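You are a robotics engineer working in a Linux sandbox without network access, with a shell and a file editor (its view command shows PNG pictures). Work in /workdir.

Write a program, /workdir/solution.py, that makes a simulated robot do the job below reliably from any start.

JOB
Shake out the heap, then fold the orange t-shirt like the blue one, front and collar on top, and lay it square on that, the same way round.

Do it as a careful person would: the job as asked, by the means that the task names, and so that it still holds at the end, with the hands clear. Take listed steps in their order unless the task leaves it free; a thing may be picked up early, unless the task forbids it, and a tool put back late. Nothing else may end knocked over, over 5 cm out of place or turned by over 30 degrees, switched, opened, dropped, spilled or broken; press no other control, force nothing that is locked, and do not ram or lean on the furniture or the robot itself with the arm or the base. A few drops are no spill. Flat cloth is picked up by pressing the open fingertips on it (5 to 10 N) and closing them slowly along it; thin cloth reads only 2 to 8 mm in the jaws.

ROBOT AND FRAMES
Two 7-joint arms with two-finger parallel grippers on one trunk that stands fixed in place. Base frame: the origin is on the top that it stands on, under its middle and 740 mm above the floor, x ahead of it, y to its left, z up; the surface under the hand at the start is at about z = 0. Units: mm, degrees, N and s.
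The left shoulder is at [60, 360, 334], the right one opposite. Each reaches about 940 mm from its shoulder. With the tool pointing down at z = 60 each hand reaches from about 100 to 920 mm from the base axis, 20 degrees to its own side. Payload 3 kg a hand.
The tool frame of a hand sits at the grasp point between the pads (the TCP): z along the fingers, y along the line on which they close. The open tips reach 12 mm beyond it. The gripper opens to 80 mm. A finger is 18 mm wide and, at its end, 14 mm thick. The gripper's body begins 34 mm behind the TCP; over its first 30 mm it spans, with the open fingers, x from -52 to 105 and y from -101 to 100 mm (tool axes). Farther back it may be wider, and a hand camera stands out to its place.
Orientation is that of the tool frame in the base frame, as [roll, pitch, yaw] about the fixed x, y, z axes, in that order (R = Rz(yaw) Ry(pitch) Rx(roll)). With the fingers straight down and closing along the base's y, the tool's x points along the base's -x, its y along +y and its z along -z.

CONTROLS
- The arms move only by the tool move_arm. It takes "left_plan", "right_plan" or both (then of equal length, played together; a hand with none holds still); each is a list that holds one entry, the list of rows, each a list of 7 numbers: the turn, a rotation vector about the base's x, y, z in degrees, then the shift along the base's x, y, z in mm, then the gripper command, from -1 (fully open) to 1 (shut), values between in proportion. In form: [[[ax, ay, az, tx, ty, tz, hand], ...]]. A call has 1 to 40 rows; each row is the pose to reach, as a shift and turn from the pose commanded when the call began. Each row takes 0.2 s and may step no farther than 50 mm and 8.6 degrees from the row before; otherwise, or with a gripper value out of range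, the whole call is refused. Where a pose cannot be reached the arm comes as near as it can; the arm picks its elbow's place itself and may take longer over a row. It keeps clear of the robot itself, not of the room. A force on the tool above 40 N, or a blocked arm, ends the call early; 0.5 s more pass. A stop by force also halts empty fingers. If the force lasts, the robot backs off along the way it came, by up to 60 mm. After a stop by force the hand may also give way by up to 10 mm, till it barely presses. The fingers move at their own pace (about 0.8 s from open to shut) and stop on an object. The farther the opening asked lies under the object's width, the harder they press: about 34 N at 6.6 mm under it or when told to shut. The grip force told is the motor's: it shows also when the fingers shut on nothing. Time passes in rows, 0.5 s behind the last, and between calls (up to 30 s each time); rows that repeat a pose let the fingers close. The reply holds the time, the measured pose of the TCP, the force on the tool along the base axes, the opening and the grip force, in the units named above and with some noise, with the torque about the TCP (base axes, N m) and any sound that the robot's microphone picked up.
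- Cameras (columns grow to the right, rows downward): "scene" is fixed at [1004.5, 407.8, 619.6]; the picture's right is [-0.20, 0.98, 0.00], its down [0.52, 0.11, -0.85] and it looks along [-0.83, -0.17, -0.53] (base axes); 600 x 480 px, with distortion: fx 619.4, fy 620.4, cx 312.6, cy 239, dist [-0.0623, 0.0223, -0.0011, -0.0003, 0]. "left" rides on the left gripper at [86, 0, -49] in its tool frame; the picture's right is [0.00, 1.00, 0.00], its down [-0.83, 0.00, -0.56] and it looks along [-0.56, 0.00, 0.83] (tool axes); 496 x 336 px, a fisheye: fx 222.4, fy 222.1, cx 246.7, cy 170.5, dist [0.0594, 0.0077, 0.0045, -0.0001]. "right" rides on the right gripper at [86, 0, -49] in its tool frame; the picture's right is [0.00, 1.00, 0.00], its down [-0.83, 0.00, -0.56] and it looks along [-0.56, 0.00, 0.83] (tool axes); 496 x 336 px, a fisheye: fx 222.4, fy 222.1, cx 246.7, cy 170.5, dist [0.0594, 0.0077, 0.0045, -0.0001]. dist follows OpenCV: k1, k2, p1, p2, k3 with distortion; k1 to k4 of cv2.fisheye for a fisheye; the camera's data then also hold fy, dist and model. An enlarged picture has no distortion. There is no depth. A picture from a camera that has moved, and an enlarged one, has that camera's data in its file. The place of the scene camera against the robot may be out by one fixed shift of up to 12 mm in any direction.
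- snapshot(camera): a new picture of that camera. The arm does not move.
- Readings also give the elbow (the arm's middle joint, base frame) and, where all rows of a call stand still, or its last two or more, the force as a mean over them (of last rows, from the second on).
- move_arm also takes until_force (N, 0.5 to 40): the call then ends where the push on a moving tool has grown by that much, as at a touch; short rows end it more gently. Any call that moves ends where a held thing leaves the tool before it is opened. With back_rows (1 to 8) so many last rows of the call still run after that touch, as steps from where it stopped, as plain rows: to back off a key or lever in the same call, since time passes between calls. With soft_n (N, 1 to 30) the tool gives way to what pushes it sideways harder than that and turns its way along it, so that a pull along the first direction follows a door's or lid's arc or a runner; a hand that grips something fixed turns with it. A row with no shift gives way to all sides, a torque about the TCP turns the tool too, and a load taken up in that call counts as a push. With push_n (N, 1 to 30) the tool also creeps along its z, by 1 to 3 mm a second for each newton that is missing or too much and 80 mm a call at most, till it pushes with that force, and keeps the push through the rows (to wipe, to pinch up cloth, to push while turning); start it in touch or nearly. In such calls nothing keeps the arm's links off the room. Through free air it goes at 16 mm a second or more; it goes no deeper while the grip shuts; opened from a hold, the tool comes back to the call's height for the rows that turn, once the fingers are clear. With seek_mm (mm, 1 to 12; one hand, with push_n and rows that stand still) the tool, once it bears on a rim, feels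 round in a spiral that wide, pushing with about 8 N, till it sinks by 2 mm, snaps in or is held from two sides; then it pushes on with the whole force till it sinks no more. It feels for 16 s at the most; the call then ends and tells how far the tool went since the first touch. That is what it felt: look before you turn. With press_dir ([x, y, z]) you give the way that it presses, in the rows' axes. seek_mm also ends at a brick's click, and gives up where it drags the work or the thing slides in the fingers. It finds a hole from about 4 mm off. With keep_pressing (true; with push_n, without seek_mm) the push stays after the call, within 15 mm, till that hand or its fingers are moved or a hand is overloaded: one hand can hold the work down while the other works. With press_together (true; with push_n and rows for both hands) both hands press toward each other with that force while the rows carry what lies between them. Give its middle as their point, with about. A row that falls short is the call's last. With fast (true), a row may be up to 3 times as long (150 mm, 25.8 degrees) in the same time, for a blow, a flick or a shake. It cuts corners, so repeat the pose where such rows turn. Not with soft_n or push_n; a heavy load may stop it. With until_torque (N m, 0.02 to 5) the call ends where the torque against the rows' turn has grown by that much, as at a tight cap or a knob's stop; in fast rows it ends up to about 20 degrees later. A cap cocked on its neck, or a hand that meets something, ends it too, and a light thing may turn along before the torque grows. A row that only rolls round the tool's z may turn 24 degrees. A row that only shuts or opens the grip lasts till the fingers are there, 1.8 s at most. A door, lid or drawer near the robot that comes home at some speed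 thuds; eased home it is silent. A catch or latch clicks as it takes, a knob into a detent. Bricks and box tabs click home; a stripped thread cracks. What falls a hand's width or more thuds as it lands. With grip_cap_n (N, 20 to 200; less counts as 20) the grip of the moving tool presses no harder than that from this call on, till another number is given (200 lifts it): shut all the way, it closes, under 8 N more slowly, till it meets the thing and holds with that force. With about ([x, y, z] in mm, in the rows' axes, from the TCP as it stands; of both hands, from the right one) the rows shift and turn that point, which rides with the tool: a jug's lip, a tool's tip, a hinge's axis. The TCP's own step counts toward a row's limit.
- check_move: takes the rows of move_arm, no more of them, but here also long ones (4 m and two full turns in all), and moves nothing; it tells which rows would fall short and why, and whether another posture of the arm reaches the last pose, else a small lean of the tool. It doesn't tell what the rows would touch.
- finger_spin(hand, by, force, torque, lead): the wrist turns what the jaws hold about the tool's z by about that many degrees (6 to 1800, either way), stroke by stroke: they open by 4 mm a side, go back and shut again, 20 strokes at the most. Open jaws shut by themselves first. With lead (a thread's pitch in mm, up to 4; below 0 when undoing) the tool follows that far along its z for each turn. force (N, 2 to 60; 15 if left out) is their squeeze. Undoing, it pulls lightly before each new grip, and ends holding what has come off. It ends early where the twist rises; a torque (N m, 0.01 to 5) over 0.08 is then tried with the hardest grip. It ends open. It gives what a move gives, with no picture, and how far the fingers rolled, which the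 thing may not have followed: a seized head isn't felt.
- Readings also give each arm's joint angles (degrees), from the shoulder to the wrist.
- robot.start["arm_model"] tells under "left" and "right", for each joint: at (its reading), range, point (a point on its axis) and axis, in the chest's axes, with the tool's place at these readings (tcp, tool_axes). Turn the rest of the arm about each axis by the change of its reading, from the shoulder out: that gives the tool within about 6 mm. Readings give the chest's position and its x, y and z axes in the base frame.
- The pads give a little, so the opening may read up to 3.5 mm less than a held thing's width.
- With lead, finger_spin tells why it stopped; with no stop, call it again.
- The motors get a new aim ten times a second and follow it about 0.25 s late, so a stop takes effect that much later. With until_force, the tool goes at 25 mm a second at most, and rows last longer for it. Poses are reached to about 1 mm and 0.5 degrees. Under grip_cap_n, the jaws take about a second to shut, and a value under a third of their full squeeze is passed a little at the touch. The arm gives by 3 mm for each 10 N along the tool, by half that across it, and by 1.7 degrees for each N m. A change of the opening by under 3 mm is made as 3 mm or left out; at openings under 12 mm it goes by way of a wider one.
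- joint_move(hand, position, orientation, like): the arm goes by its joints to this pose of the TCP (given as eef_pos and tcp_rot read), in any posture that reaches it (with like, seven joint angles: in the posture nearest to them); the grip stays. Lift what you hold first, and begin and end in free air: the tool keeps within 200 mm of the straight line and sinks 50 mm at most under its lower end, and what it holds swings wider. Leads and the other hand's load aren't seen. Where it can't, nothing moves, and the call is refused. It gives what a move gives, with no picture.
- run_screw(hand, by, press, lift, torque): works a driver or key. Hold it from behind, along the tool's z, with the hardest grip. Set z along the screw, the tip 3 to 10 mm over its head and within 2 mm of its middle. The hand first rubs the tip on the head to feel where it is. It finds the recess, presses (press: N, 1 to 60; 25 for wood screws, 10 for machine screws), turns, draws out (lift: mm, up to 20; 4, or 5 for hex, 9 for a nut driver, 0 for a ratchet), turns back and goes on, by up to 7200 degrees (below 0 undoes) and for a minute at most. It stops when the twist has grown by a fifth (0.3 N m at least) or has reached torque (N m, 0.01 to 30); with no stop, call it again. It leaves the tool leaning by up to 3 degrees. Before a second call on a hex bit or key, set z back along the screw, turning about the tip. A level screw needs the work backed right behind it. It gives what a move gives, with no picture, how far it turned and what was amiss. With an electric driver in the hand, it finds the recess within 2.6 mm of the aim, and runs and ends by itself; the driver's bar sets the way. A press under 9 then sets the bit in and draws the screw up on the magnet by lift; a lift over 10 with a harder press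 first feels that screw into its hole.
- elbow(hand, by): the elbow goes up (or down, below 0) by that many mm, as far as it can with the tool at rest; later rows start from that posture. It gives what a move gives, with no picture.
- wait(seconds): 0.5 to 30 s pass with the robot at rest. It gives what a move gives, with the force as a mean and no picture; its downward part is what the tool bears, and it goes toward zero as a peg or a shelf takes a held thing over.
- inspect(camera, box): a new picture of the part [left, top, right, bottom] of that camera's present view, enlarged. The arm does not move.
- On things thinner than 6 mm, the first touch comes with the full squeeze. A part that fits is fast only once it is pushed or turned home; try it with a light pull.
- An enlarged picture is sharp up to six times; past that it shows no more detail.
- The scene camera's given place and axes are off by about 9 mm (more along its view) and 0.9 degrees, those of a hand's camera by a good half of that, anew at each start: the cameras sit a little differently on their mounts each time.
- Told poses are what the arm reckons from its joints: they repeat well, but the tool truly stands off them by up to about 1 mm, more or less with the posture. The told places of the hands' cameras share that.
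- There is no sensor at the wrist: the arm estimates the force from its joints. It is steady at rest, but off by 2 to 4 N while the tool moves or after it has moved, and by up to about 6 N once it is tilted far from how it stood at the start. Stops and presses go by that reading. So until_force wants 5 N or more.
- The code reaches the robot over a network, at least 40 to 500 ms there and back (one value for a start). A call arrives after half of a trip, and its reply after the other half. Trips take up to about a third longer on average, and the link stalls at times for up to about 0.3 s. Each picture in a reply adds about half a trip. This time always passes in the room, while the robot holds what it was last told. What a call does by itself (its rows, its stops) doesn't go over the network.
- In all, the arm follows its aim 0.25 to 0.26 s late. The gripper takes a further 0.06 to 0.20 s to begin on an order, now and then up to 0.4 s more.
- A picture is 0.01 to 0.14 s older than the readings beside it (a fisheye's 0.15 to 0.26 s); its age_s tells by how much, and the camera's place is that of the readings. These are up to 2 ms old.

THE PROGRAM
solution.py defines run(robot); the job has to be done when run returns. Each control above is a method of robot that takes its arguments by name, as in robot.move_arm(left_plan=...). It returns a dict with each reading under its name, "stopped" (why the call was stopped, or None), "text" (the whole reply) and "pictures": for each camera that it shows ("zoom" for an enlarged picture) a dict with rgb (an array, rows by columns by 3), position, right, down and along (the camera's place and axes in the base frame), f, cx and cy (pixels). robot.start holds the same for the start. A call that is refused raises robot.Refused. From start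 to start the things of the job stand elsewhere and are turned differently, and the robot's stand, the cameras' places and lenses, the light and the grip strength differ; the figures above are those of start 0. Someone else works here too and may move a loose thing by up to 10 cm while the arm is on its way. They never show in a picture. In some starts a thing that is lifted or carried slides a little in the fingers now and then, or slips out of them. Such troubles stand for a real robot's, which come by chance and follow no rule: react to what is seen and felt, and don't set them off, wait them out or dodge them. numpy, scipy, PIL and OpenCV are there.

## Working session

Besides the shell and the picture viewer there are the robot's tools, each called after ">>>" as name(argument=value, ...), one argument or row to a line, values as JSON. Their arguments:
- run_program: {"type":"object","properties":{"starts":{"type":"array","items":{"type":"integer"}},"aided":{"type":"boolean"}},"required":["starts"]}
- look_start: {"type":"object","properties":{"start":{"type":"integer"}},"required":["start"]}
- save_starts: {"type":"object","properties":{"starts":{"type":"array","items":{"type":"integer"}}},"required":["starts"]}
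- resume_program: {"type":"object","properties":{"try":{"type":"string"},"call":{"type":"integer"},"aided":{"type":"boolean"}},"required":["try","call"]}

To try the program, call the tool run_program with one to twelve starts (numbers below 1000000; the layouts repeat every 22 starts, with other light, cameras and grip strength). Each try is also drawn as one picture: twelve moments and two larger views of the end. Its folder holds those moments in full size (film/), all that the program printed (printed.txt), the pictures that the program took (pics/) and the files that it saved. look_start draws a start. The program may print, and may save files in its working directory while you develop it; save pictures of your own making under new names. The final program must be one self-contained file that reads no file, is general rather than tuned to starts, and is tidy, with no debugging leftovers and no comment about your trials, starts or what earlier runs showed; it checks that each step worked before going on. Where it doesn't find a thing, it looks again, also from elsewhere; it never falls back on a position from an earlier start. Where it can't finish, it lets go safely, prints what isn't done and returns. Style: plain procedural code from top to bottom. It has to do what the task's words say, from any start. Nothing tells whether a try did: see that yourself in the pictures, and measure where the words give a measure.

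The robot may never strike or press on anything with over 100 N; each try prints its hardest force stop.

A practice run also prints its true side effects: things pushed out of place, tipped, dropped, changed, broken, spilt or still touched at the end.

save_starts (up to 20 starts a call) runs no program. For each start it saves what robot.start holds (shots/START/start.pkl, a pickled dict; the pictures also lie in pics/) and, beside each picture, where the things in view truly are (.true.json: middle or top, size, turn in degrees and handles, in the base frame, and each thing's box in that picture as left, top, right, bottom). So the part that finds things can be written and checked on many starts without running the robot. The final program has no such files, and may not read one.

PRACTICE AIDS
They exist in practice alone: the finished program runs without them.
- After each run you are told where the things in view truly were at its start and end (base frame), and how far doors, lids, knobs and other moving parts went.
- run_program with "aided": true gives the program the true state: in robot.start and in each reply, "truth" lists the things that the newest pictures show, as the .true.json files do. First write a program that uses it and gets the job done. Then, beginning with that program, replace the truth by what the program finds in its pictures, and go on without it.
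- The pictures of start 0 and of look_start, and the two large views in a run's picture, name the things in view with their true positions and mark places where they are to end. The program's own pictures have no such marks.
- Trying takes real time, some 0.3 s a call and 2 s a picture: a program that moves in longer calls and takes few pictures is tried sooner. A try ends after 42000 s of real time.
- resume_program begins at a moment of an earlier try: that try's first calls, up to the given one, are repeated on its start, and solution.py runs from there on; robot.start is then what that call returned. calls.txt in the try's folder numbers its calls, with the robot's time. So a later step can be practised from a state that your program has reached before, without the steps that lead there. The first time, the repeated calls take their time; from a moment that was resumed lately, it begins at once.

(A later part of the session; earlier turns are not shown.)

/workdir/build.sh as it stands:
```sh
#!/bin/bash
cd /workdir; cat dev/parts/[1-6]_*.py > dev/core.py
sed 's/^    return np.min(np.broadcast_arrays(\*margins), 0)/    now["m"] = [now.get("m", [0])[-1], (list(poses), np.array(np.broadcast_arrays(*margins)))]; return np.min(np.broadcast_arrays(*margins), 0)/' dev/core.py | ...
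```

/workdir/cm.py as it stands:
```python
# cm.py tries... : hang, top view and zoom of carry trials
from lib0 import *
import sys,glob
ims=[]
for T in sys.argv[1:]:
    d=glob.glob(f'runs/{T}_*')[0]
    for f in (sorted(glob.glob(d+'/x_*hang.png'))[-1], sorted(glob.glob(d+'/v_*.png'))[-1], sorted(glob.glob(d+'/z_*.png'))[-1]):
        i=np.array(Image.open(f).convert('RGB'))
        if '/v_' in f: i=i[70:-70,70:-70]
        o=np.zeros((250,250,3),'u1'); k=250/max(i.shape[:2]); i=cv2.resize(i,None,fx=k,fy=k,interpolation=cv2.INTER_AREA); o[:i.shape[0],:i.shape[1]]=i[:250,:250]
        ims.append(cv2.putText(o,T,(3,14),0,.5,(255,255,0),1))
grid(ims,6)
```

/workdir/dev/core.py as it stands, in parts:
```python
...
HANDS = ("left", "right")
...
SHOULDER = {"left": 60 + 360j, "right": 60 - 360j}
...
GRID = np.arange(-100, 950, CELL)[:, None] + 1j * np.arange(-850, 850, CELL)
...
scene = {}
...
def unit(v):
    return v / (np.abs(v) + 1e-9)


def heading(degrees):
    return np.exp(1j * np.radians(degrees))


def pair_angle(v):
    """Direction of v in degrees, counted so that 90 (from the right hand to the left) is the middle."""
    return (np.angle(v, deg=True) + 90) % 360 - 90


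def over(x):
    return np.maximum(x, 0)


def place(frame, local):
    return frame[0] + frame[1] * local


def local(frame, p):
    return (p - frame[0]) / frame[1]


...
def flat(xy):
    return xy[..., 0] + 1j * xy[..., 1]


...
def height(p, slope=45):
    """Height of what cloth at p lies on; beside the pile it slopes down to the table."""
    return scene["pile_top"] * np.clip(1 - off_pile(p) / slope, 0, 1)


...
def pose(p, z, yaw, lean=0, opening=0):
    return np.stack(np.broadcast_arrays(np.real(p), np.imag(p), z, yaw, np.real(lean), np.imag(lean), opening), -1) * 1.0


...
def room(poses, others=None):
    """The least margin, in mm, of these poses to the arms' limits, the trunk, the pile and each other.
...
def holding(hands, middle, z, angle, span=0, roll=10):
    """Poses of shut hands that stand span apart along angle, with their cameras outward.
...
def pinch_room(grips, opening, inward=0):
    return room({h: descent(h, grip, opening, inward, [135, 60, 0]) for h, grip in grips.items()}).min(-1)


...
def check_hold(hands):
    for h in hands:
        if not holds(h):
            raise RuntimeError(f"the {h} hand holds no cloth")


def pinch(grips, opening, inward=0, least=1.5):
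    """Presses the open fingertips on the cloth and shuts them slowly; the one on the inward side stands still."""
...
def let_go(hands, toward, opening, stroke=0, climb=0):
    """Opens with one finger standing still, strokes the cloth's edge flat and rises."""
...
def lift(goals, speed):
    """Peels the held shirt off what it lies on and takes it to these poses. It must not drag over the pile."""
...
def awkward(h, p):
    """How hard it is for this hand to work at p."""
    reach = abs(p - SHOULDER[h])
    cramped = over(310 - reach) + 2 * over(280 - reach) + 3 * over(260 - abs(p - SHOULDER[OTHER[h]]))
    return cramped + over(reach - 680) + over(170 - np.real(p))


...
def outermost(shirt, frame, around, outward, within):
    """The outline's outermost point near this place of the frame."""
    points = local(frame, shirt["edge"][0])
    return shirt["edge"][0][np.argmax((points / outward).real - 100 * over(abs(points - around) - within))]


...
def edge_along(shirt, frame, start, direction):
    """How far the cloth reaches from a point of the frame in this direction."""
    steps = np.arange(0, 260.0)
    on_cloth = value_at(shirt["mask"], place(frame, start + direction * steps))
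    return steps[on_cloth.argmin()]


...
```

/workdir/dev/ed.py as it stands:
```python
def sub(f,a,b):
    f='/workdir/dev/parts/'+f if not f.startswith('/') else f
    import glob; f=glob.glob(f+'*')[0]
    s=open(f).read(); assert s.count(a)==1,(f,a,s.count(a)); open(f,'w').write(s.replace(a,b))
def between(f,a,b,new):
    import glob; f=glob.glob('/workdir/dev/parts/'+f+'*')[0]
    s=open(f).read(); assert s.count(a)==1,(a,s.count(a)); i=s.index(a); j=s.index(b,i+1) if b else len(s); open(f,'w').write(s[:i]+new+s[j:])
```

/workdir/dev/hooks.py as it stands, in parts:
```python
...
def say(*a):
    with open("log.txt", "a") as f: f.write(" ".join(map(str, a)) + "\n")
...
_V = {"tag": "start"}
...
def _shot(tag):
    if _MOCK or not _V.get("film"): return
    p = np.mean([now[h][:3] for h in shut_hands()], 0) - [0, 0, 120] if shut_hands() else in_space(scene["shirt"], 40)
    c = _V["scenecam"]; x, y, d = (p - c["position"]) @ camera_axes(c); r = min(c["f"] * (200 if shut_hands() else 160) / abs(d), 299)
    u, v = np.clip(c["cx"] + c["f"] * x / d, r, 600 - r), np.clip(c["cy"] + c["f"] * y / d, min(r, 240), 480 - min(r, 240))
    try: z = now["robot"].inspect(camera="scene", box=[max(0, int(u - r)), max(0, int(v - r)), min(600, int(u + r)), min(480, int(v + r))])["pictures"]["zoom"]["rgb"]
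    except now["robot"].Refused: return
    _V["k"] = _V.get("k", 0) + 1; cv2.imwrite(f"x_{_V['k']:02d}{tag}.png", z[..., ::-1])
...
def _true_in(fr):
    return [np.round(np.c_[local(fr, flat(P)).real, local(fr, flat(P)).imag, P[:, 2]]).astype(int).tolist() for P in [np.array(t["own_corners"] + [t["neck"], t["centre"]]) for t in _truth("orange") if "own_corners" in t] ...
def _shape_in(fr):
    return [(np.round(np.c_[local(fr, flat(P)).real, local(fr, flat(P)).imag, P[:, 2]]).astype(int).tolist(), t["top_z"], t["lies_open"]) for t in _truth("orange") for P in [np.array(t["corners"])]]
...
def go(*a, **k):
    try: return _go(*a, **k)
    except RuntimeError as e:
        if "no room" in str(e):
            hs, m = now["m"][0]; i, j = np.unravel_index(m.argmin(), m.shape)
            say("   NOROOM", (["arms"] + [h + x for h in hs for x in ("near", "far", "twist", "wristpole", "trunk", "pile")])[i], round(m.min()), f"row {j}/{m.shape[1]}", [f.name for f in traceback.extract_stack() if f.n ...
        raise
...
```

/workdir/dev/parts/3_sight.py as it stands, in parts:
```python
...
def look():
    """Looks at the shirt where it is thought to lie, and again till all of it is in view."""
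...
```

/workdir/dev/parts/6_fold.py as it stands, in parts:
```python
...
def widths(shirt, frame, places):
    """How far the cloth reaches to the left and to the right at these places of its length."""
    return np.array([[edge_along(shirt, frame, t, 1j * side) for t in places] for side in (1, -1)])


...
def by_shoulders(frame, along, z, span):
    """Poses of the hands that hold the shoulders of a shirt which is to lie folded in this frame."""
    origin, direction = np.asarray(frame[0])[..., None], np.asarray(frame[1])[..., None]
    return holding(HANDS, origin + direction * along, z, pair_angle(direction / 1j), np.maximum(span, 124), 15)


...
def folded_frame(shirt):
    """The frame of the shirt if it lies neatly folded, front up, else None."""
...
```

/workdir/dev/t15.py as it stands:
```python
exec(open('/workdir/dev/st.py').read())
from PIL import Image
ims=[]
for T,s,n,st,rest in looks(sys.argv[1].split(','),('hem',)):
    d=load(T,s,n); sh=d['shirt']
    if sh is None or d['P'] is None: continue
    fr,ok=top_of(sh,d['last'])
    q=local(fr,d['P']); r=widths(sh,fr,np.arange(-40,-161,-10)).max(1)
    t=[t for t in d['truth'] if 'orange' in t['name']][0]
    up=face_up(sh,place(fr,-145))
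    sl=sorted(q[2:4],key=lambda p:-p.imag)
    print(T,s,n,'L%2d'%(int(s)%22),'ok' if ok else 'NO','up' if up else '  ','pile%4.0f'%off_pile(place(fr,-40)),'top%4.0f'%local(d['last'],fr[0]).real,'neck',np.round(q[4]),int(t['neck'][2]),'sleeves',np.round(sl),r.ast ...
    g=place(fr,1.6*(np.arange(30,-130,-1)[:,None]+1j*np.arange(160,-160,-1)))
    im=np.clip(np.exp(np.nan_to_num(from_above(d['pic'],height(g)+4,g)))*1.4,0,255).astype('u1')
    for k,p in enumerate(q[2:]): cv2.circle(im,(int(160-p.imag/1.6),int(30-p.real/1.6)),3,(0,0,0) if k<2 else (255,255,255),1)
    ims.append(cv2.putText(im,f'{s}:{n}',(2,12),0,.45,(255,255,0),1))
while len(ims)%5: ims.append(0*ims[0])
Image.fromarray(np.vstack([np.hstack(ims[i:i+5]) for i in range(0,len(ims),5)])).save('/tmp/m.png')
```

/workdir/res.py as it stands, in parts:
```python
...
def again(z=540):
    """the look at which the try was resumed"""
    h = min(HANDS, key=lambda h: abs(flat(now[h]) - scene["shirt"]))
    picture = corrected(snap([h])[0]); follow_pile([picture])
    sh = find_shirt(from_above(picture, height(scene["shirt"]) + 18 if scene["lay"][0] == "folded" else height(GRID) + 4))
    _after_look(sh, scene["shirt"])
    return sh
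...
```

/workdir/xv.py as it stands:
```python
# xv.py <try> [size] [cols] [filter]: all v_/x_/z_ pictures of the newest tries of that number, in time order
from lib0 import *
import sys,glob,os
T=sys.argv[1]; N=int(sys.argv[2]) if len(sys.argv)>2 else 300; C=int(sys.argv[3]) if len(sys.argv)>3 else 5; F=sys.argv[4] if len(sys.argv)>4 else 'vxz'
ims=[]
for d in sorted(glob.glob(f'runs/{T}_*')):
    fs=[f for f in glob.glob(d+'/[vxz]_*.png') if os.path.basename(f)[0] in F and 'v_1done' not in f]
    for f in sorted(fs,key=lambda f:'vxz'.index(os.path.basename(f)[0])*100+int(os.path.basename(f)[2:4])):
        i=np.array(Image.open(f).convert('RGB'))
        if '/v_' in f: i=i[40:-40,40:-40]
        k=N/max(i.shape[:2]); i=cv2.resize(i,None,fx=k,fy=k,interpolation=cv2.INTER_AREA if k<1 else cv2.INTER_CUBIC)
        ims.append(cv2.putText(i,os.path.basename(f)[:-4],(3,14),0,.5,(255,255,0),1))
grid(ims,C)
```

```bash
cd /workdir && ls runs | grep ^036; ./brief.sh 036 3 | cut -c1-170 | head -50; sed -n '/def fold_hem/,/def folded_frame/p' dev/parts_h/6_fold.py; ls runs/036_start*/ | head -40 | tr '\n' ' '
```

```text
036_start154
036_start157
036_start158
036_start159
036_start161
036_start162
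036_start163
036_start165
036_start166
036_start168
036_start169
036_start170
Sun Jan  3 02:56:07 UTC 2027
== 154 (L0): start line tips tips half sleeve sleeve foldedX foldedX line line line line line tips tips tips  end t=459 c=208 real=2981
   widths [[149, 181, 157], [174, 195, 150]] [[[-25, -140, 12], [-31, 128, 2], [-79, 181, 1], [-89, -152, 1], [-2, -1, 2], [-94, -4, 8]]] [([[-26, 136
   widths [[112, 113, 95], [78, 84, 77]] [[[-21, -22, 32], [-33, 46, 44], [-105, 60, 25], [-100, -13, 33], [6, -3, 2], [-95, 9, 15]]] [([[-4, 93, 22],
   widths [[89, 85, 90], [86, 87, 85]] [[[-21, -26, 32], [-39, 32, 43], [-110, 2, 26], [-101, -22, 33], [5, -3, 2], [-96, 1, 15]]] [([[3, 74, 24], [-1
== 157 (L3): start line tips tips half sleeve folded  end t=260 c=128 real=1667
   widths [[191, 167, 153], [158, 177, 151]] [[[-24, -138, 2], [-32, 136, 10], [-43, 177, 15], [-53, -154, 18], [0, -3, 9], [-99, -1, 8]]] [([[-46, 18
   widths [[103, 89, 80], [88, 84, 81]] [[[-68, -34, 44], [-64, 34, 37], [-63, 39, 41], [-55, -14, 32], [0, -3, 9], [-100, 1, 16]]] [([[-10, 79, 23], 
   folded None size 196 226
== 158 (L4): start line tips tips line tips tips line tips tips tipsX line tips  end t=342 c=164 real=2289
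step broken off: no room for the move
      2 while letting go: no room for the move
step broken off: the shirt is out of reach
== 159 (L5): start line tips tips half sleeve sleeve folded  end t=232 c=130 real=1542
   widths [[155, 163, 159], [137, 206, 190]] [[[-25, -140, 2], [-34, 126, 3], [-70, 154, 12], [-108, -205, 1], [-3, -3, 2], [-104, 3, 9]]] [([[-27, 14
   widths [[102, 108, 86], [82, 86, 83]] [[[-34, -31, 56], [-71, 56, 41], [-76, 16, 27], [-105, -2, 22], [-3, -3, 2], [-102, 8, 15]]] [([[-10, 85, 12]
   widths [[95, 88, 84], [84, 88, 85]] [[[-24, -32, 47], [-71, 41, 42], [-67, 1, 22], [-105, -10, 21], [-3, -2, 2], [-102, 3, 15]]] [([[-17, 86, 22], 
== 161 (L7): start line tips tips half sleeve sleeve sleeve folded  end t=331 c=148 real=1993
   widths [[162, 158, 139], [177, 159, 143]] [[[-31, -138, 19], [-37, 141, 10], [6, 170, 9], [-43, -159, 1], [1, 1, 2], [-67, 3, 8]]] [([[-5, 186, 1],
   widths [[169, 123, 79], [100, 91, 77]] [[[-57, -35, 67], [-69, 61, 33], [9, 175, 8], [-106, -79, 18], [3, 2, 1], [-70, 15, 14]]] [([[-3, 191, 2], [
   widths [[69, 68, 66], [117, 106, 80]] [[[-59, -61, 58], [-64, 31, 28], [-2, 32, 40], [-106, -92, 1], [5, 2, 1], [-69, -12, 17]]] [([[47, 57, 2], [-
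== 162 (L8): start line line line line tips tips line tips tips line  end t=336 c=144 real=2289
step broken off: stopped in row 4 (right hand): the arm was blocked; the commanded pose is now the measured one
step broken off: no room for the move
      2 while letting go: no room for the move
== 163 (L9): start line tips tips half sleeve foldedX foldedX foldedX line line  end t=332 c=157 real=1878
   widths [[158, 166, 149], [145, 177, 152]] [[[-31, -146, 2], [-25, 131, 4], [-48, 177, 12], [-77, -166, 13], [-6, 1, 4], [-101, 0, 9]]] [([[-60, 192
   widths [[101, 94, 89], [88, 85, 87]] [[[-35, -10, 34], [-21, 65, 33], [-53, 8, 30], [-80, 16, 44], [-6, 1, 4], [-100, 5, 15]]] [([[-12, 93, 15], [-
step broken off: no room for the move
== 165 (L11): start line tips tips half sleeve sleeve folded carried  end t=306 c=151 real=1994
   widths [[175, 150, 142], [211, 184, 144]] [[[-17, -144, 16], [-25, 135, 11], [-8, 154, 16], [-37, -202, 2], [7, 1, 2], [-78, -3, 9]]] [([[-30, 179,
   widths [[145, 115, 87], [83, 76, 66]] [[[-15, -8, 38], [-61, 110, 35], [-54, 144, 16], [-77, -47, 41], [8, 3, 2], [-80, 14, 16]]] [([[-44, 139, 15]
   widths [[85, 92, 82], [93, 84, 69]] [[[-18, -18, 44], [-54, 5, 21], [-53, -17, 36], [-77, -72, 36], [8, 2, 2], [-80, 1, 16]]] [([[16, 59, 13], [-17
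== 166 (L12): start line line lineX line line lineX line line lineX line line lineX line tips  end t=344 c=144 real=2267
      5 step broken off: no room for the move
== 168 (L14): start line tips tips half sleeve sleeve folded  end t=311 c=138 real=1960
   widths [[156, 171, 161], [138, 170, 142]] [[[-29, -127, 2], [-25, 138, 2], [-72, 167, 2], [-89, -159, 1], [-2, 2, 5], [-97, 7, 10]]] [([[-17, 140, 
   widths [[128, 171, 94], [88, 85, 77]] [[[-54, -51, 67], [-109, 61, 15], [-73, 169, 2], [-92, -7, 46], [1, 1, 6], [-97, 15, 15]]] [([[2, 78, 5], [-1
   widths [[93, 96, 76], [105, 107, 87]] [[[-50, -77, 57], [-110, 59, 12], [-99, 41, 41], [-92, -39, 42], [0, 4, 5], [-97, -2, 18]]] [([[5, 74, 8], [-
== 169 (L15): start line line line line tips tipsX line line line tips tipsX line line line tips  end t=367 c=157 real=2460
step broken off: stopped in row 6 (right hand): the arm was blocked (forearm on something outside); the commanded pose is now the measured one
      2 step broken off: the shirt is out of reach
== 170 (L16):  end t=104 c=94 real=110
step broken off: stopped (right hand): the force on the tool passed its limit at 70 N (the readings are from after the stop); the commanded pose is no
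step broken off: stopped (right hand): the force on the tool passed its limit at 54 N (the readings are from after the stop); the commanded pose is no
step broken off: stopped (right hand): the force on the tool passed its limit at 50 N (the readings are from after the stop); the commanded pose is no
def fold_hem(frame):
    """Lays the held hem back over the shirt, up to its shoulders."""
    start = local(frame, flat(now["left"] + now["right"]) / 2).real
    along, z = np.array([max(start, -178), -120, -78, -48]), np.array([135, 115, 74, 22])
    go(holding(HANDS, place(frame, along), z, pair_angle(1j * frame[1]), HEM_SPAN))
    check_hold(HANDS)
    let_go(HANDS, frame[1], 30, 8)
    scene.update(lay=("face down", frame), folds=0, shirt=place(frame, -95))


def fold_sleeve(shirt, frame, side):
    """Pinches the sleeve's edge and turns it over onto the back; one that is folded too wide is drawn further in."""
    inward, reach = -1j * side * frame[1], widths(shirt, frame)[int(side < 0)]
    folded = reach[1] < 125
    along = -55 - 45 * reach.argmax() if folded else -100
    edge = min(edge_along(shirt, frame, along, 1j * side), 200)
    start = place(frame, along + 1j * side * (edge - 32))
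    goal = place(frame, along + 1j * side * max(2 * FOLD_LINE - edge + (-12 if folded else 5), -8))
    sweep = np.linspace(0, np.pi, 7)[1:]
    p = start + (goal - start) * (1 - np.cos(sweep)) / 2
    z = np.interp(sweep, [0, np.pi], [18, 34]) + min(0.55 * abs(goal - start), 60) * np.sin(sweep)
    choices = []
    for h in HANDS:
        for angle in pair_angle(inward * np.array([1j, -1j])):
            grips, way = holding([h], start, 0, angle), holding([h], p, z, angle)
            spare = min(pinch_room(grips, 28, inward), room(way).min(), 30)
            choices.append((spare - abs(angle - 90) / 50 - awkward(h, start) / 10 - abs(start - SHOULDER[h]) / 100, spare, grips, way))
    _, spare, grips, way = max(choices, key=lambda c: c[0])
    if spare < -5:
        raise RuntimeError("a sleeve is out of reach")
    pinch(grips, 28, inward)
    go(way)
    check_hold(grips)
    let_go(grips, inward, 30, 8, 15)


def laying_way(frame, base, span):
    """The hands' way that lays the hanging packet in this frame, fold first and front up."""
    along, z = np.array([-92, -92, -60, -5, 50]), np.array([215, 152, 138, 105, 42])
    origin, direction = np.asarray(frame[0])[..., None], np.asarray(frame[1])[..., None]
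    return holding(HANDS, origin + direction * along, z + base, pair_angle(direction / 1j), span + 6, 15)


def free_spot(span):
    """A frame on the bare table where the folded shirt can be laid and be fetched by one hand."""
    spot, direction, _ = spots(np.arange(200, 601, 20), np.arange(-400, 401, 20), 180 + np.arange(-45, 46, 15))
    carrier = min(HANDS, key=lambda h: abs(scene["pile"][0] - SHOULDER[h]))
    frame = (spot, direction)
    cost = crowding(frame, [130 + 110j, -130 + 110j]) + 2 * awkward(carrier, place(frame, -60))
    cost += sum(pair_cost((spot, -direction), t + 72j) for t in (140, -110)) + abs(direction - scene["pile"][1]) * 20
    k = cheapest(cost, lambda k: room(laying_way((spot[k], direction[k]), 0, span)).min(-1))
    return spot[k], direction[k]


def turn_over(shirt, frame):
    """Lifts the packet by its shoulders and lays it front up on the pile, or beside it if both hands cannot get there."""
    aside = 1j * np.array([1, -1]) * np.maximum(widths(shirt, frame)[:, 0] - 17, 64)
    left, right = (place(frame, s - 100 + edge_along(shirt, frame, s - 60, 1)) for s in aside)
    span = abs(left - right)
    spot = None if room(laying_way(scene["pile"], scene["pile_top"], span)).min() > 2 else free_spot(span)
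    base = 0 if spot else scene["pile_top"]
    pinch(holding(HANDS, (left + right) / 2, 0, pair_angle(left - right), span), 36, 1j * unit(left - right))
    scene["lay"] = None, None
    lift({h: way[0] for h, way in laying_way(spot or scene["pile"], base, span).items()}, 45)
    follow_pile([corrected(p) for p in snap(HANDS)])
    target = spot or scene["pile"]
    scene["shirt"] = target[0]
    go(laying_way(target, base, span))
    check_hold(HANDS)
    let_go(HANDS, target[1], 24, 53)
    scene["lay"] = "folded", None


def fold(shirt, frame):
    """Does the next fold of the shirt that lies face down in this frame. False if it no longer lends itself to that."""
    reach = widths(shirt, frame)
    too_wide = np.array([1, -1])[reach.max(1) > FOLD_LINE + 14 + 5 * scene["folds"]]
    scene["folds"] += 1
    if reach.min() < 60 or scene["folds"] > 4:
        return False
    for side in too_wide:
        fold_sleeve(shirt, frame, side)
    if too_wide.size == 0:
        turn_over(shirt, frame)
    return True


def folded_frame(shirt):
runs/036_start154/: calls.txt film film.png log.txt m_lay10.pkl m_lay11.pkl m_peel1.pkl pics printed.txt s_01.pkl s_02.pkl s_03.pkl s_04.pkl s_05.pkl s_06.pkl s_07.pkl s_08.pkl s_09.pkl s_10.pkl s_11.pkl s_12.pkl s_13.pkl s_14.pkl s_15.pkl s_16.pkl s_17.pkl solution.py v_01.png v_02.png v_03.png v_04.png v_05.png v_06.png v_07.png v_08.png v_09.png v_10.png v_11.png v_12.png 
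```

```bash
cd /workdir && cp -r dev/parts dev/parts_s5
sed -n '/^def fold_side/,/^def s_way/p' dev/parts_s4/6_fold.py; sed -n '/^def fold(/,/^def folded_frame/p' dev/parts_s4/6_fold.py; for s in 1144 1147 1149 1151 1153 1156 1158 1148 1152; do grep -h "laid hem" runs/052_start$s/log.txt | cut -c1-150 | tail -1; done
```

```text
def fold_side(shirt, frame, side, along, line, least):
    """Pinches the shirt's edge and turns it over onto the back, so that it folds at about this line.

    The pinch is set down no nearer to the middle than least. Where the hands have no room, it moves along the edge.
    """
    inward, sweep = -1j * side * frame[1], np.linspace(0, np.pi, 7)[1:]
    choices = [(-1e9, -1e9)]
    for ahead in (0, -12, -24, -36) if along > -140 else (0, 12, 24, 40, 60):
        edge = min(edge_along(shirt, frame, along + ahead, 1j * side), 200)
        start = place(frame, along + ahead + 1j * side * (edge - 32))
        for askew in (0, 15, 30, 50) if edge > line + 10 else ():
            goal = place(frame, along + min(ahead, 1.4 * ahead) + askew + 1j * side * max(2 * line - edge - 10, least))
            p = start + (goal - start) * (1 - np.cos(sweep)) / 2
            z = np.interp(sweep, [0, np.pi], [height(start, 5) + 18, height(goal) + 30]) + min(0.55 * abs(goal - start), 60) * np.sin(sweep)
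            for h in HANDS:
                for angle in pair_angle(inward * np.array([1j, -1j])):
                    grips, way = holding([h], start, 0, angle), holding([h], p, z, angle)
                    spare = min(pinch_room(grips, 28, inward), room(way).min(), 20)
                    effort = abs(angle - 90) / 50 + awkward(h, start) / 20 + abs(start - SHOULDER[h]) / 100
                    choices.append((spare - 5 * over(-spare) - effort - 0.6 * abs(ahead) - 0.4 * askew, spare, grips, way))
    best = max(choices, key=lambda c: c[0])
    if best[1] < -5:
        raise RuntimeError("the shirt's side is out of reach")
    grips, way = best[2:]
    pinch(grips, 28, inward)
    go(way)
    check_hold(grips)
    let_go(grips, inward, 30, 8, 15)


def s_way(frame, base, span):
def fold(shirt, frame):
    """Does the next fold of the shirt that lies face down in this frame. False if it no longer lends itself to that."""
    collar = pattern(TOP)
    in_place = matched(shirt["edge"], collar, frame)[abs(collar[0].imag) < 70].mean() > 0.4
    upper, lower = np.arange(-60, -131, -10), np.arange(-170, -150 - edge_along(shirt, frame, -150, -1), -5)
    sleeves, hem = widths(shirt, frame, upper), widths(shirt, frame, lower)
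    scene["folds"] += 1
    if not in_place or sleeves.min() < 62 or lower.size < 4 or scene["folds"] > 6:
        return False
    limit = FOLD_LINE + 8 + 4 * scene["folds"]
    if sleeves.max() > limit + 20:
        steps = [(side, np.clip(upper[reach.argmax()] - 8, -100, -78), FOLD_LINE, 8)
                 for side, reach in zip((1, -1), sleeves) if reach.max() > limit + 20]
    elif hem.max() > limit - 4:
        steps = [(side, lower[reach.argmax()] + 8, FOLD_LINE - 8, 22) for side, reach in zip((1, -1), hem) if reach.max() > limit - 4]
    else:
        steps = [(side, upper[reach.argmax()], FOLD_LINE, 8) for side, reach in zip((1, -1), sleeves) if reach.max() > limit]
    for step in steps:
        fold_side(shirt, frame, *step)
    if not steps:
        fold_in_half(shirt, frame)
    return True


def folded_frame(shirt):
   laid hem (555,0)@0 400 span 256 off pile -67 t=145 c=68 l[335, 128, 184, -90, 0, 0] op 3.1 r[335, -128, 184, 90, 0, 0] op 4.1
   laid hem (420,15)@0 310 span 256 off pile -54 t=242 c=114 l[200, 143, 184, -90, 17, -6] op 3.2 r[200, -113, 184, 90, 8, 3] op 2.6
   laid hem (537,-20)@-7 385 span 256 off pile -57 t=395 c=166 l[335, 135, 183, -98, 0, 0] op 3.2 r[302, -118, 183, 82, 0, 0] op 2.6
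   laid hem (465,0)@0 355 span 256 off pile -54 t=173 c=91 l[245, 128, 184, -90, 4, -1] op 2.3 r[245, -128, 184, 90, 4, 1] op 3.8
   laid hem (444,18)@-30 265 span 256 off pile -47 t=147 c=68 l[318, 238, 184, -120, 8, -1] op 3.1 r[190, 17, 184, 60, 7, 3] op 3.1
   laid hem (447,59)@7 340 span 256 off pile -54 t=159 c=68 l[212, 158, 183, -82, 17, -5] op 2.8 r[246, -96, 183, 98, 0, 0] op 3.1
   laid hem (510,-15)@0 400 span 256 off pile -67 t=131 c=68 l[290, 113, 183, -90, 0, 0] op 3.0 r[290, -143, 183, 90, 0, 0] op 1.7
   laid hem (510,-30)@0 400 span 256 off pile 76 t=149 c=68 l[290, 98, 142, -90, 0, 0] op 4.1 r[290, -158, 142, 90, 4, 1] op 2.3
   laid hem (450,0)@0 340 span 256 off pile 96 t=163 c=68 l[230, 128, 142, -90, 10, -3] op 2.9 r[230, -128, 142, 90, 10, 3] op 3.8
```

```bash
cd /workdir && cat > dev/xf.py <<'EOF'
def turn_flap(start, goal, inward):
    sweep = np.linspace(0, np.pi, 7)[1:]
    p = start + (goal - start) * (1 - np.cos(sweep)) / 2
    z = np.interp(sweep, [0, np.pi], [height(start, 5) + 18, height(goal) + 30]) + min(0.55 * abs(goal - start), 60) * np.sin(sweep)
    choices = []
    for h in HANDS:
        for angle in pair_angle(inward * np.array([1j, -1j])):
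            grips, way = holding([h], start, 0, angle), holding([h], p, z, angle)
            spare = min(pinch_room(grips, 28, inward), room(way).min(), 20)
            choices.append((spare - 5 * over(-spare) - abs(angle - 90) / 50 - awkward(h, start) / 20 - abs(start - SHOULDER[h]) / 100, spare, grips, way))
    _, spare, grips, way = max(choices, key=lambda c: c[0])
    pinch(grips, 28, inward)
    go(way)
    check_hold(grips)
    let_go(grips, inward, 30, 8, 15)

def fold_corner(shirt, frame, side):
    hem = -150 - edge_along(shirt, frame, -150, -1)
    corner = outermost(shirt, frame, hem + 40 + 130j * side, unit(-0.6 + 1j * side), 90)
    inside = unit(GRID[shirt["mask"] & (abs(GRID - corner) < 45)].mean() - corner)
    start = corner + 34 * inside
    turn_flap(start, place(frame, hem + 20 + 36j * side), -1j * side * frame[1])

def end_grips(shirt, frame, inset):
    """Grips at the corners of the end that is toward the robot."""
    end = -100 - edge_along(shirt, frame, -100, -1)
    asides = np.maximum(widths(shirt, frame, (end + 35, end + 50)).mean(1) - 17, 62) * [1, -1]
    left, right = (place(frame, 1j * s - 100 + inset - edge_along(shirt, frame, 1j * s - 100, -1)) for s in asides)
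    return holding(HANDS, (left + right) / 2, 0, pair_angle(left - right), abs(left - right)), -1j * unit(left - right)

def fold_hem(shirt, frame):
    grips, inward = end_grips(shirt, frame, 30)
    span = abs(flat(grips["left"] - grips["right"]))
    start = local(frame, flat(grips["left"] + grips["right"]) / 2)
    pinch(grips, 28, inward)
    sweep = np.linspace(0, np.pi, 7)[1:]
    p = place(frame, start + (HEMGOAL - start) * (1 - np.cos(sweep)) / 2)
    go(holding(HANDS, p, np.interp(sweep, [0, np.pi], [18, 38 + height(p[-1])]) + 112 * np.sin(sweep), pair_angle(1j * frame[1]), span + 4))
    check_hold(HANDS)
    along, z = HEMGOAL + np.array([-4, -14, -14, -14, 20, 45, 45, 45]), np.array([40, 40, 40, 30, 30, 30, 80, 140])
    ways = holding(HANDS, place(frame, along), z + height(p[-1]), pair_angle(1j * frame[1]), span + 4)
    go({h: way + pose(0, 0, 0, 0, np.r_[12, [24] * 7]) for h, way in ways.items()}, anyway=True)
    scene["shirt"] = place(frame, -100)

def turn_over(shirt, frame, target, base):
    grips, inward = end_grips(shirt, frame, BITE + 2)
    span = abs(flat(grips["left"] - grips["right"]))
    size = edge_along(shirt, frame, -100, 1) + edge_along(shirt, frame, -100, -1)
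    hang = size - BITE - 2
    back = BITE + 2 - size / 2
    sweep = np.radians([90, 90, 65, 40, 15, 0])
    along = back + hang * (1 - np.cos(sweep)) + 15 * np.sin(sweep)
    ways = by_shoulders(target, along, base + hang * np.sin(sweep) + [85, 15, 15, 15, 15, 27], span + 2)
    say("turn over", size, span, room(ways).round())
    pinch(grips, BITE, inward, 3)
    scene["lay"] = None, None
    lift({h: way[0] for h, way in ways.items()}, 45); _shot("hang")
    go(ways)
    check_hold(HANDS)
    let_go(HANDS, -target[1], BITE, 30)
    scene.update(shirt=target[0], lay=("folded", None))

HEMGOAL, BITE = -52, 36
def experiment():
    frame = scene["lay"][1]
    sh = again()
    for side in (1, -1): fold_corner(sh, frame, side)
    _V["tag"] = "corners"; sh = look(); say("   widths", widths(sh, frame, range(-30, -361, -30)).astype(int).tolist(), _true_in(frame))
    fold_hem(sh, frame)
    _V["tag"] = "half"; sh = look(); say("   widths", widths(sh, frame, range(-30, -211, -30)).astype(int).tolist(), _true_in(frame), _shape_in(frame)); _shot("half")
    turn_over(sh, frame, (380 - 30j, heading(-150)), 0)
    _V["tag"] = "flipped"; folded_frame(look()); _shot("done")
EOF
python3 res.py 045:1132:2 -- dev/xf.py
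```

```text
1294 dev/core.py
045_start1132 call 80
```

>>> resume_program(
  try="045_start1132",
  call=80,
  aided=true,
)

```text
start 1132: the program ran to its end; ended at 263 s after 47 calls; force stops 0; side effects: toddler tee is still touched; picture: runs/053_start1132/film.png
truly, at the start (base frame, mm): orange t-shirt middle [363.0, 434.0, 33.0], its own corners (two of the hem, then the upper outer ends) [[416.0, 344.0, 3.0], [404.0, 433.0, 1.0], [422.0, 515.0, 4.0], [277.0, 381.0, 1.0]], the middle of its top edge [305.0, 517.0, 11.0], 23% lying open; folded blue t-shirt middle [584.0, 299.0, 30.0], turned 175.0 degrees; folded yellow t-shirt middle [589.0, 294.0, 10.0], turned 172.0 degrees; sewing board middle [592.0, 130.0, -157.0], turned -90.0 degrees
truly, at the end (base frame, mm): orange t-shirt middle [650.0, -16.0, 13.0], its own corners (two of the hem, then the upper outer ends) [[699.0, -230.0, 29.0], [587.0, -115.0, 17.0], [681.0, 29.0, 8.0], [667.0, 63.0, 7.0]], the middle of its top edge [616.0, 132.0, 7.0], 34% lying open; sewing board middle [592.0, 130.0, -157.0], turned -90.0 degrees; folded yellow t-shirt middle [589.0, 294.0, 10.0], turned 172.0 degrees; folded blue t-shirt middle [584.0, 299.0, 30.0], turned 175.0 degrees
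```

```bash
cd /workdir; tail -n +2 runs/053_start1132/log.txt | cut -c1-330; python3 xv.py 053 280 4
```

```text
   blue at (584,299) [175.0]
L1 t=169 c=2 real=660 step=resumed mid (505,-46) area 65 print 0 whole True held []
   pinch t=182 c=7 l[391, 52, 15, -1, 0, 0] op 3.2 [z16.4 F1 [z15.8 F1
   release t=184 c=8 l[362, -4, 30, -1, 0, 0] op 3.2
   pinch t=197 c=14 r[397, -151, 16, 179, 0, 0] op 3.0 [z16.8 F4 [z16.9 F4
   release t=199 c=15 r[361, -76, 30, 179, 0, 0] op 1.8
L2 t=203 c=19 real=752 step=corners mid (515,-43) area 57 print 0 whole True held []
   widths [[83, 87, 84, 82, 81, 79, 76, 73, 78, 80, 79, 77], [86, 86, 87, 87, 87, 85, 83, 81, 86, 86, 79, 22]] [[[-340, -47, 35], [-340, 26, 22], [-120, -3, 17], [-61, -6, 28], [-11, -2, 4], [-175, -4, 12]]]
   pinch t=222 c=26 l[631, 26, 16, -153, 0, 0] op 3.0 r[370, -109, 18, 27, 0, 0] op 2.8 [z17.3 F5 [z17.7 F3 [z19.6 F3 STOP [z19.1 F6
L3 t=234 c=32 real=873 step=half mid (631,-32) area 45 print 0 whole True held []
   widths [[205, 192, 180, 44, 16, 0, 0], [181, 161, 139, 119, 97, 0, 0]] [[[-10, -181, 31], [-145, -72, 17], [-26, 73, 14], [-37, 107, 9], [-79, 183, 7], [-60, 29, 16]]] [([[-87, 179, 8], [-194, -73, 9], [-10, -181, 31], [12, 189, 5]], 50.0, 0.37)]
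turn over 136.0 168.34488409215174 [61. 61. 93. 89. 74. 67.]
Traceback (most recent call last):
  File "solution.py", line 1472, in run
    experiment()
    ~~~~~~~~~~^^
  File "solution.py", line 1554, in experiment
    turn_over(sh, frame, (380 - 30j, heading(-150)), 0)
    ~~~~~~~~~^^^^^^^^^^^^^^^^^^^^^^^^^^^^^^^^^^^^^^^^^^
  File "solution.py", line 1538, in turn_over
    pinch(grips, BITE, inward, 3)
    ~~~~~^^^^^^^^^^^^^^^^^^^^^^^^
  File "solution.py", line 1312, in g
    r = f(*a, **k)
  File "solution.py", line 729, in pinch
    check_hold(grips)
    ~~~~~~~~~~^^^^^^^
  File "solution.py", line 706, in check_hold
    raise RuntimeError(f"the {h} hand holds no cloth")
RuntimeError: the right hand holds no cloth

end t=263 c=47 real=1091
```

```bash
cd /workdir && python3 - <<'EOF'
exec(open('/workdir/dev/ed.py').read())
sub('5_','np.arange(0, 260.0)','np.arange(0, 400.0)')
s=open('/workdir/dev/xf.py').read()
s=s.replace('''    for side in (1, -1): fold_corner(sh, frame, side)
    _V["tag"] = "corners"; sh = look(); say("   widths", widths(sh, frame, range(-30, -361, -30)).astype(int).tolist(), _true_in(frame))
''','')
open('/workdir/dev/xf.py','w').write(s)
EOF
python3 res.py 053:1132:2 -- dev/xf.py
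```

```text
1294 dev/core.py
053_start1132 call 98
```

>>> resume_program(
  try="053_start1132",
  call=98,
  aided=true,
)

```text
start 1132: the program ran to its end; ended at 265 s after 33 calls; force stops 0; side effects: none; picture: runs/054_start1132/film.png
truly, at the start (base frame, mm): orange t-shirt middle [363.0, 434.0, 33.0], its own corners (two of the hem, then the upper outer ends) [[416.0, 344.0, 3.0], [404.0, 433.0, 1.0], [422.0, 515.0, 4.0], [277.0, 381.0, 1.0]], the middle of its top edge [305.0, 517.0, 11.0], 23% lying open; folded blue t-shirt middle [584.0, 299.0, 30.0], turned 175.0 degrees; folded yellow t-shirt middle [589.0, 294.0, 10.0], turned 172.0 degrees; sewing board middle [592.0, 130.0, -157.0], turned -90.0 degrees
truly, at the end (base frame, mm): orange t-shirt middle [406.0, -16.0, 15.0], its own corners (two of the hem, then the upper outer ends) [[411.0, -132.0, 3.0], [346.0, 29.0, 2.0], [394.0, -26.0, 7.0], [339.0, -70.0, 10.0]], the middle of its top edge [295.0, -70.0, 3.0], 35% lying open; folded blue t-shirt middle [584.0, 299.0, 30.0], turned 175.0 degrees; folded yellow t-shirt middle [589.0, 294.0, 10.0], turned 172.0 degrees
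```

```bash
cd /workdir; tail -n +2 runs/054_start1132/log.txt | cut -c1-330; python3 xv.py 054 280 4
```

```text
   blue at (584,299) [175.0]
L1 t=204 c=2 real=90 step=resumed mid (515,-43) area 57 print 0 whole True held []
   pinch t=220 c=9 l[361, 23, 16, -89, 0, 8] op 4.1 r[364, -103, 17, 91, 0, -1] op 3.5 [z16.5 F3 [z16.3 F1 [z18.4 F6 [z18.9 F4
L2 t=231 c=15 real=187 step=half mid (612,-47) area 34 print 0 whole True held []
   widths [[85, 85, 84, 89, 89, 76, 0], [98, 101, 97, 94, 87, 82, 0]] [[[1, -74, 34], [-9, 38, 24], [-101, -4, 17], [-38, -11, 15], [10, -8, 6], [-90, -3, 15]]] [([[-170, 84, 24], [-179, -77, 14], [-4, -82, 30], [4, 72, 10]], 47.0, 0.27)]
turn over 199.0 143.531355459356 [37. 37. 78. 76. 70. 59.]
   pinch t=249 c=23 l[556, 30, 18, -92, 0, 10] op 6.2 r[551, -114, 18, 88, 0, -10] op 3.5 [z19.5 F6 [z20.2 F5 [z19.6 F7 [z19.5 F5
   release t=256 c=26 l[397, 64, 27, -60, -5, 9] op 5.3 r[470, -62, 27, 120, 7, -13] op 3.5
L3 t=263 c=31 real=340 step=flipped mid (395,-24) area 40 print 4225 whole True held []
   folded NO size (226,210) fill 0.85 jut [7, 10, 4, 4] at (337,-154)@-62 461
   true [[[27, 104, 3], [23, -70, 2], [0, 0, 7], [68, 18, 10], [109, 1, 3], [-14, -5, 15]]] [([[-92, -98, 6], [90, -81, 11], [78, 97, 9], [-105, 64, 9]], 41.0, 0.35)] [([584.0, 299.0, 30.0], 175.0)] (579,296)@-95
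end t=263 c=33 real=342
```

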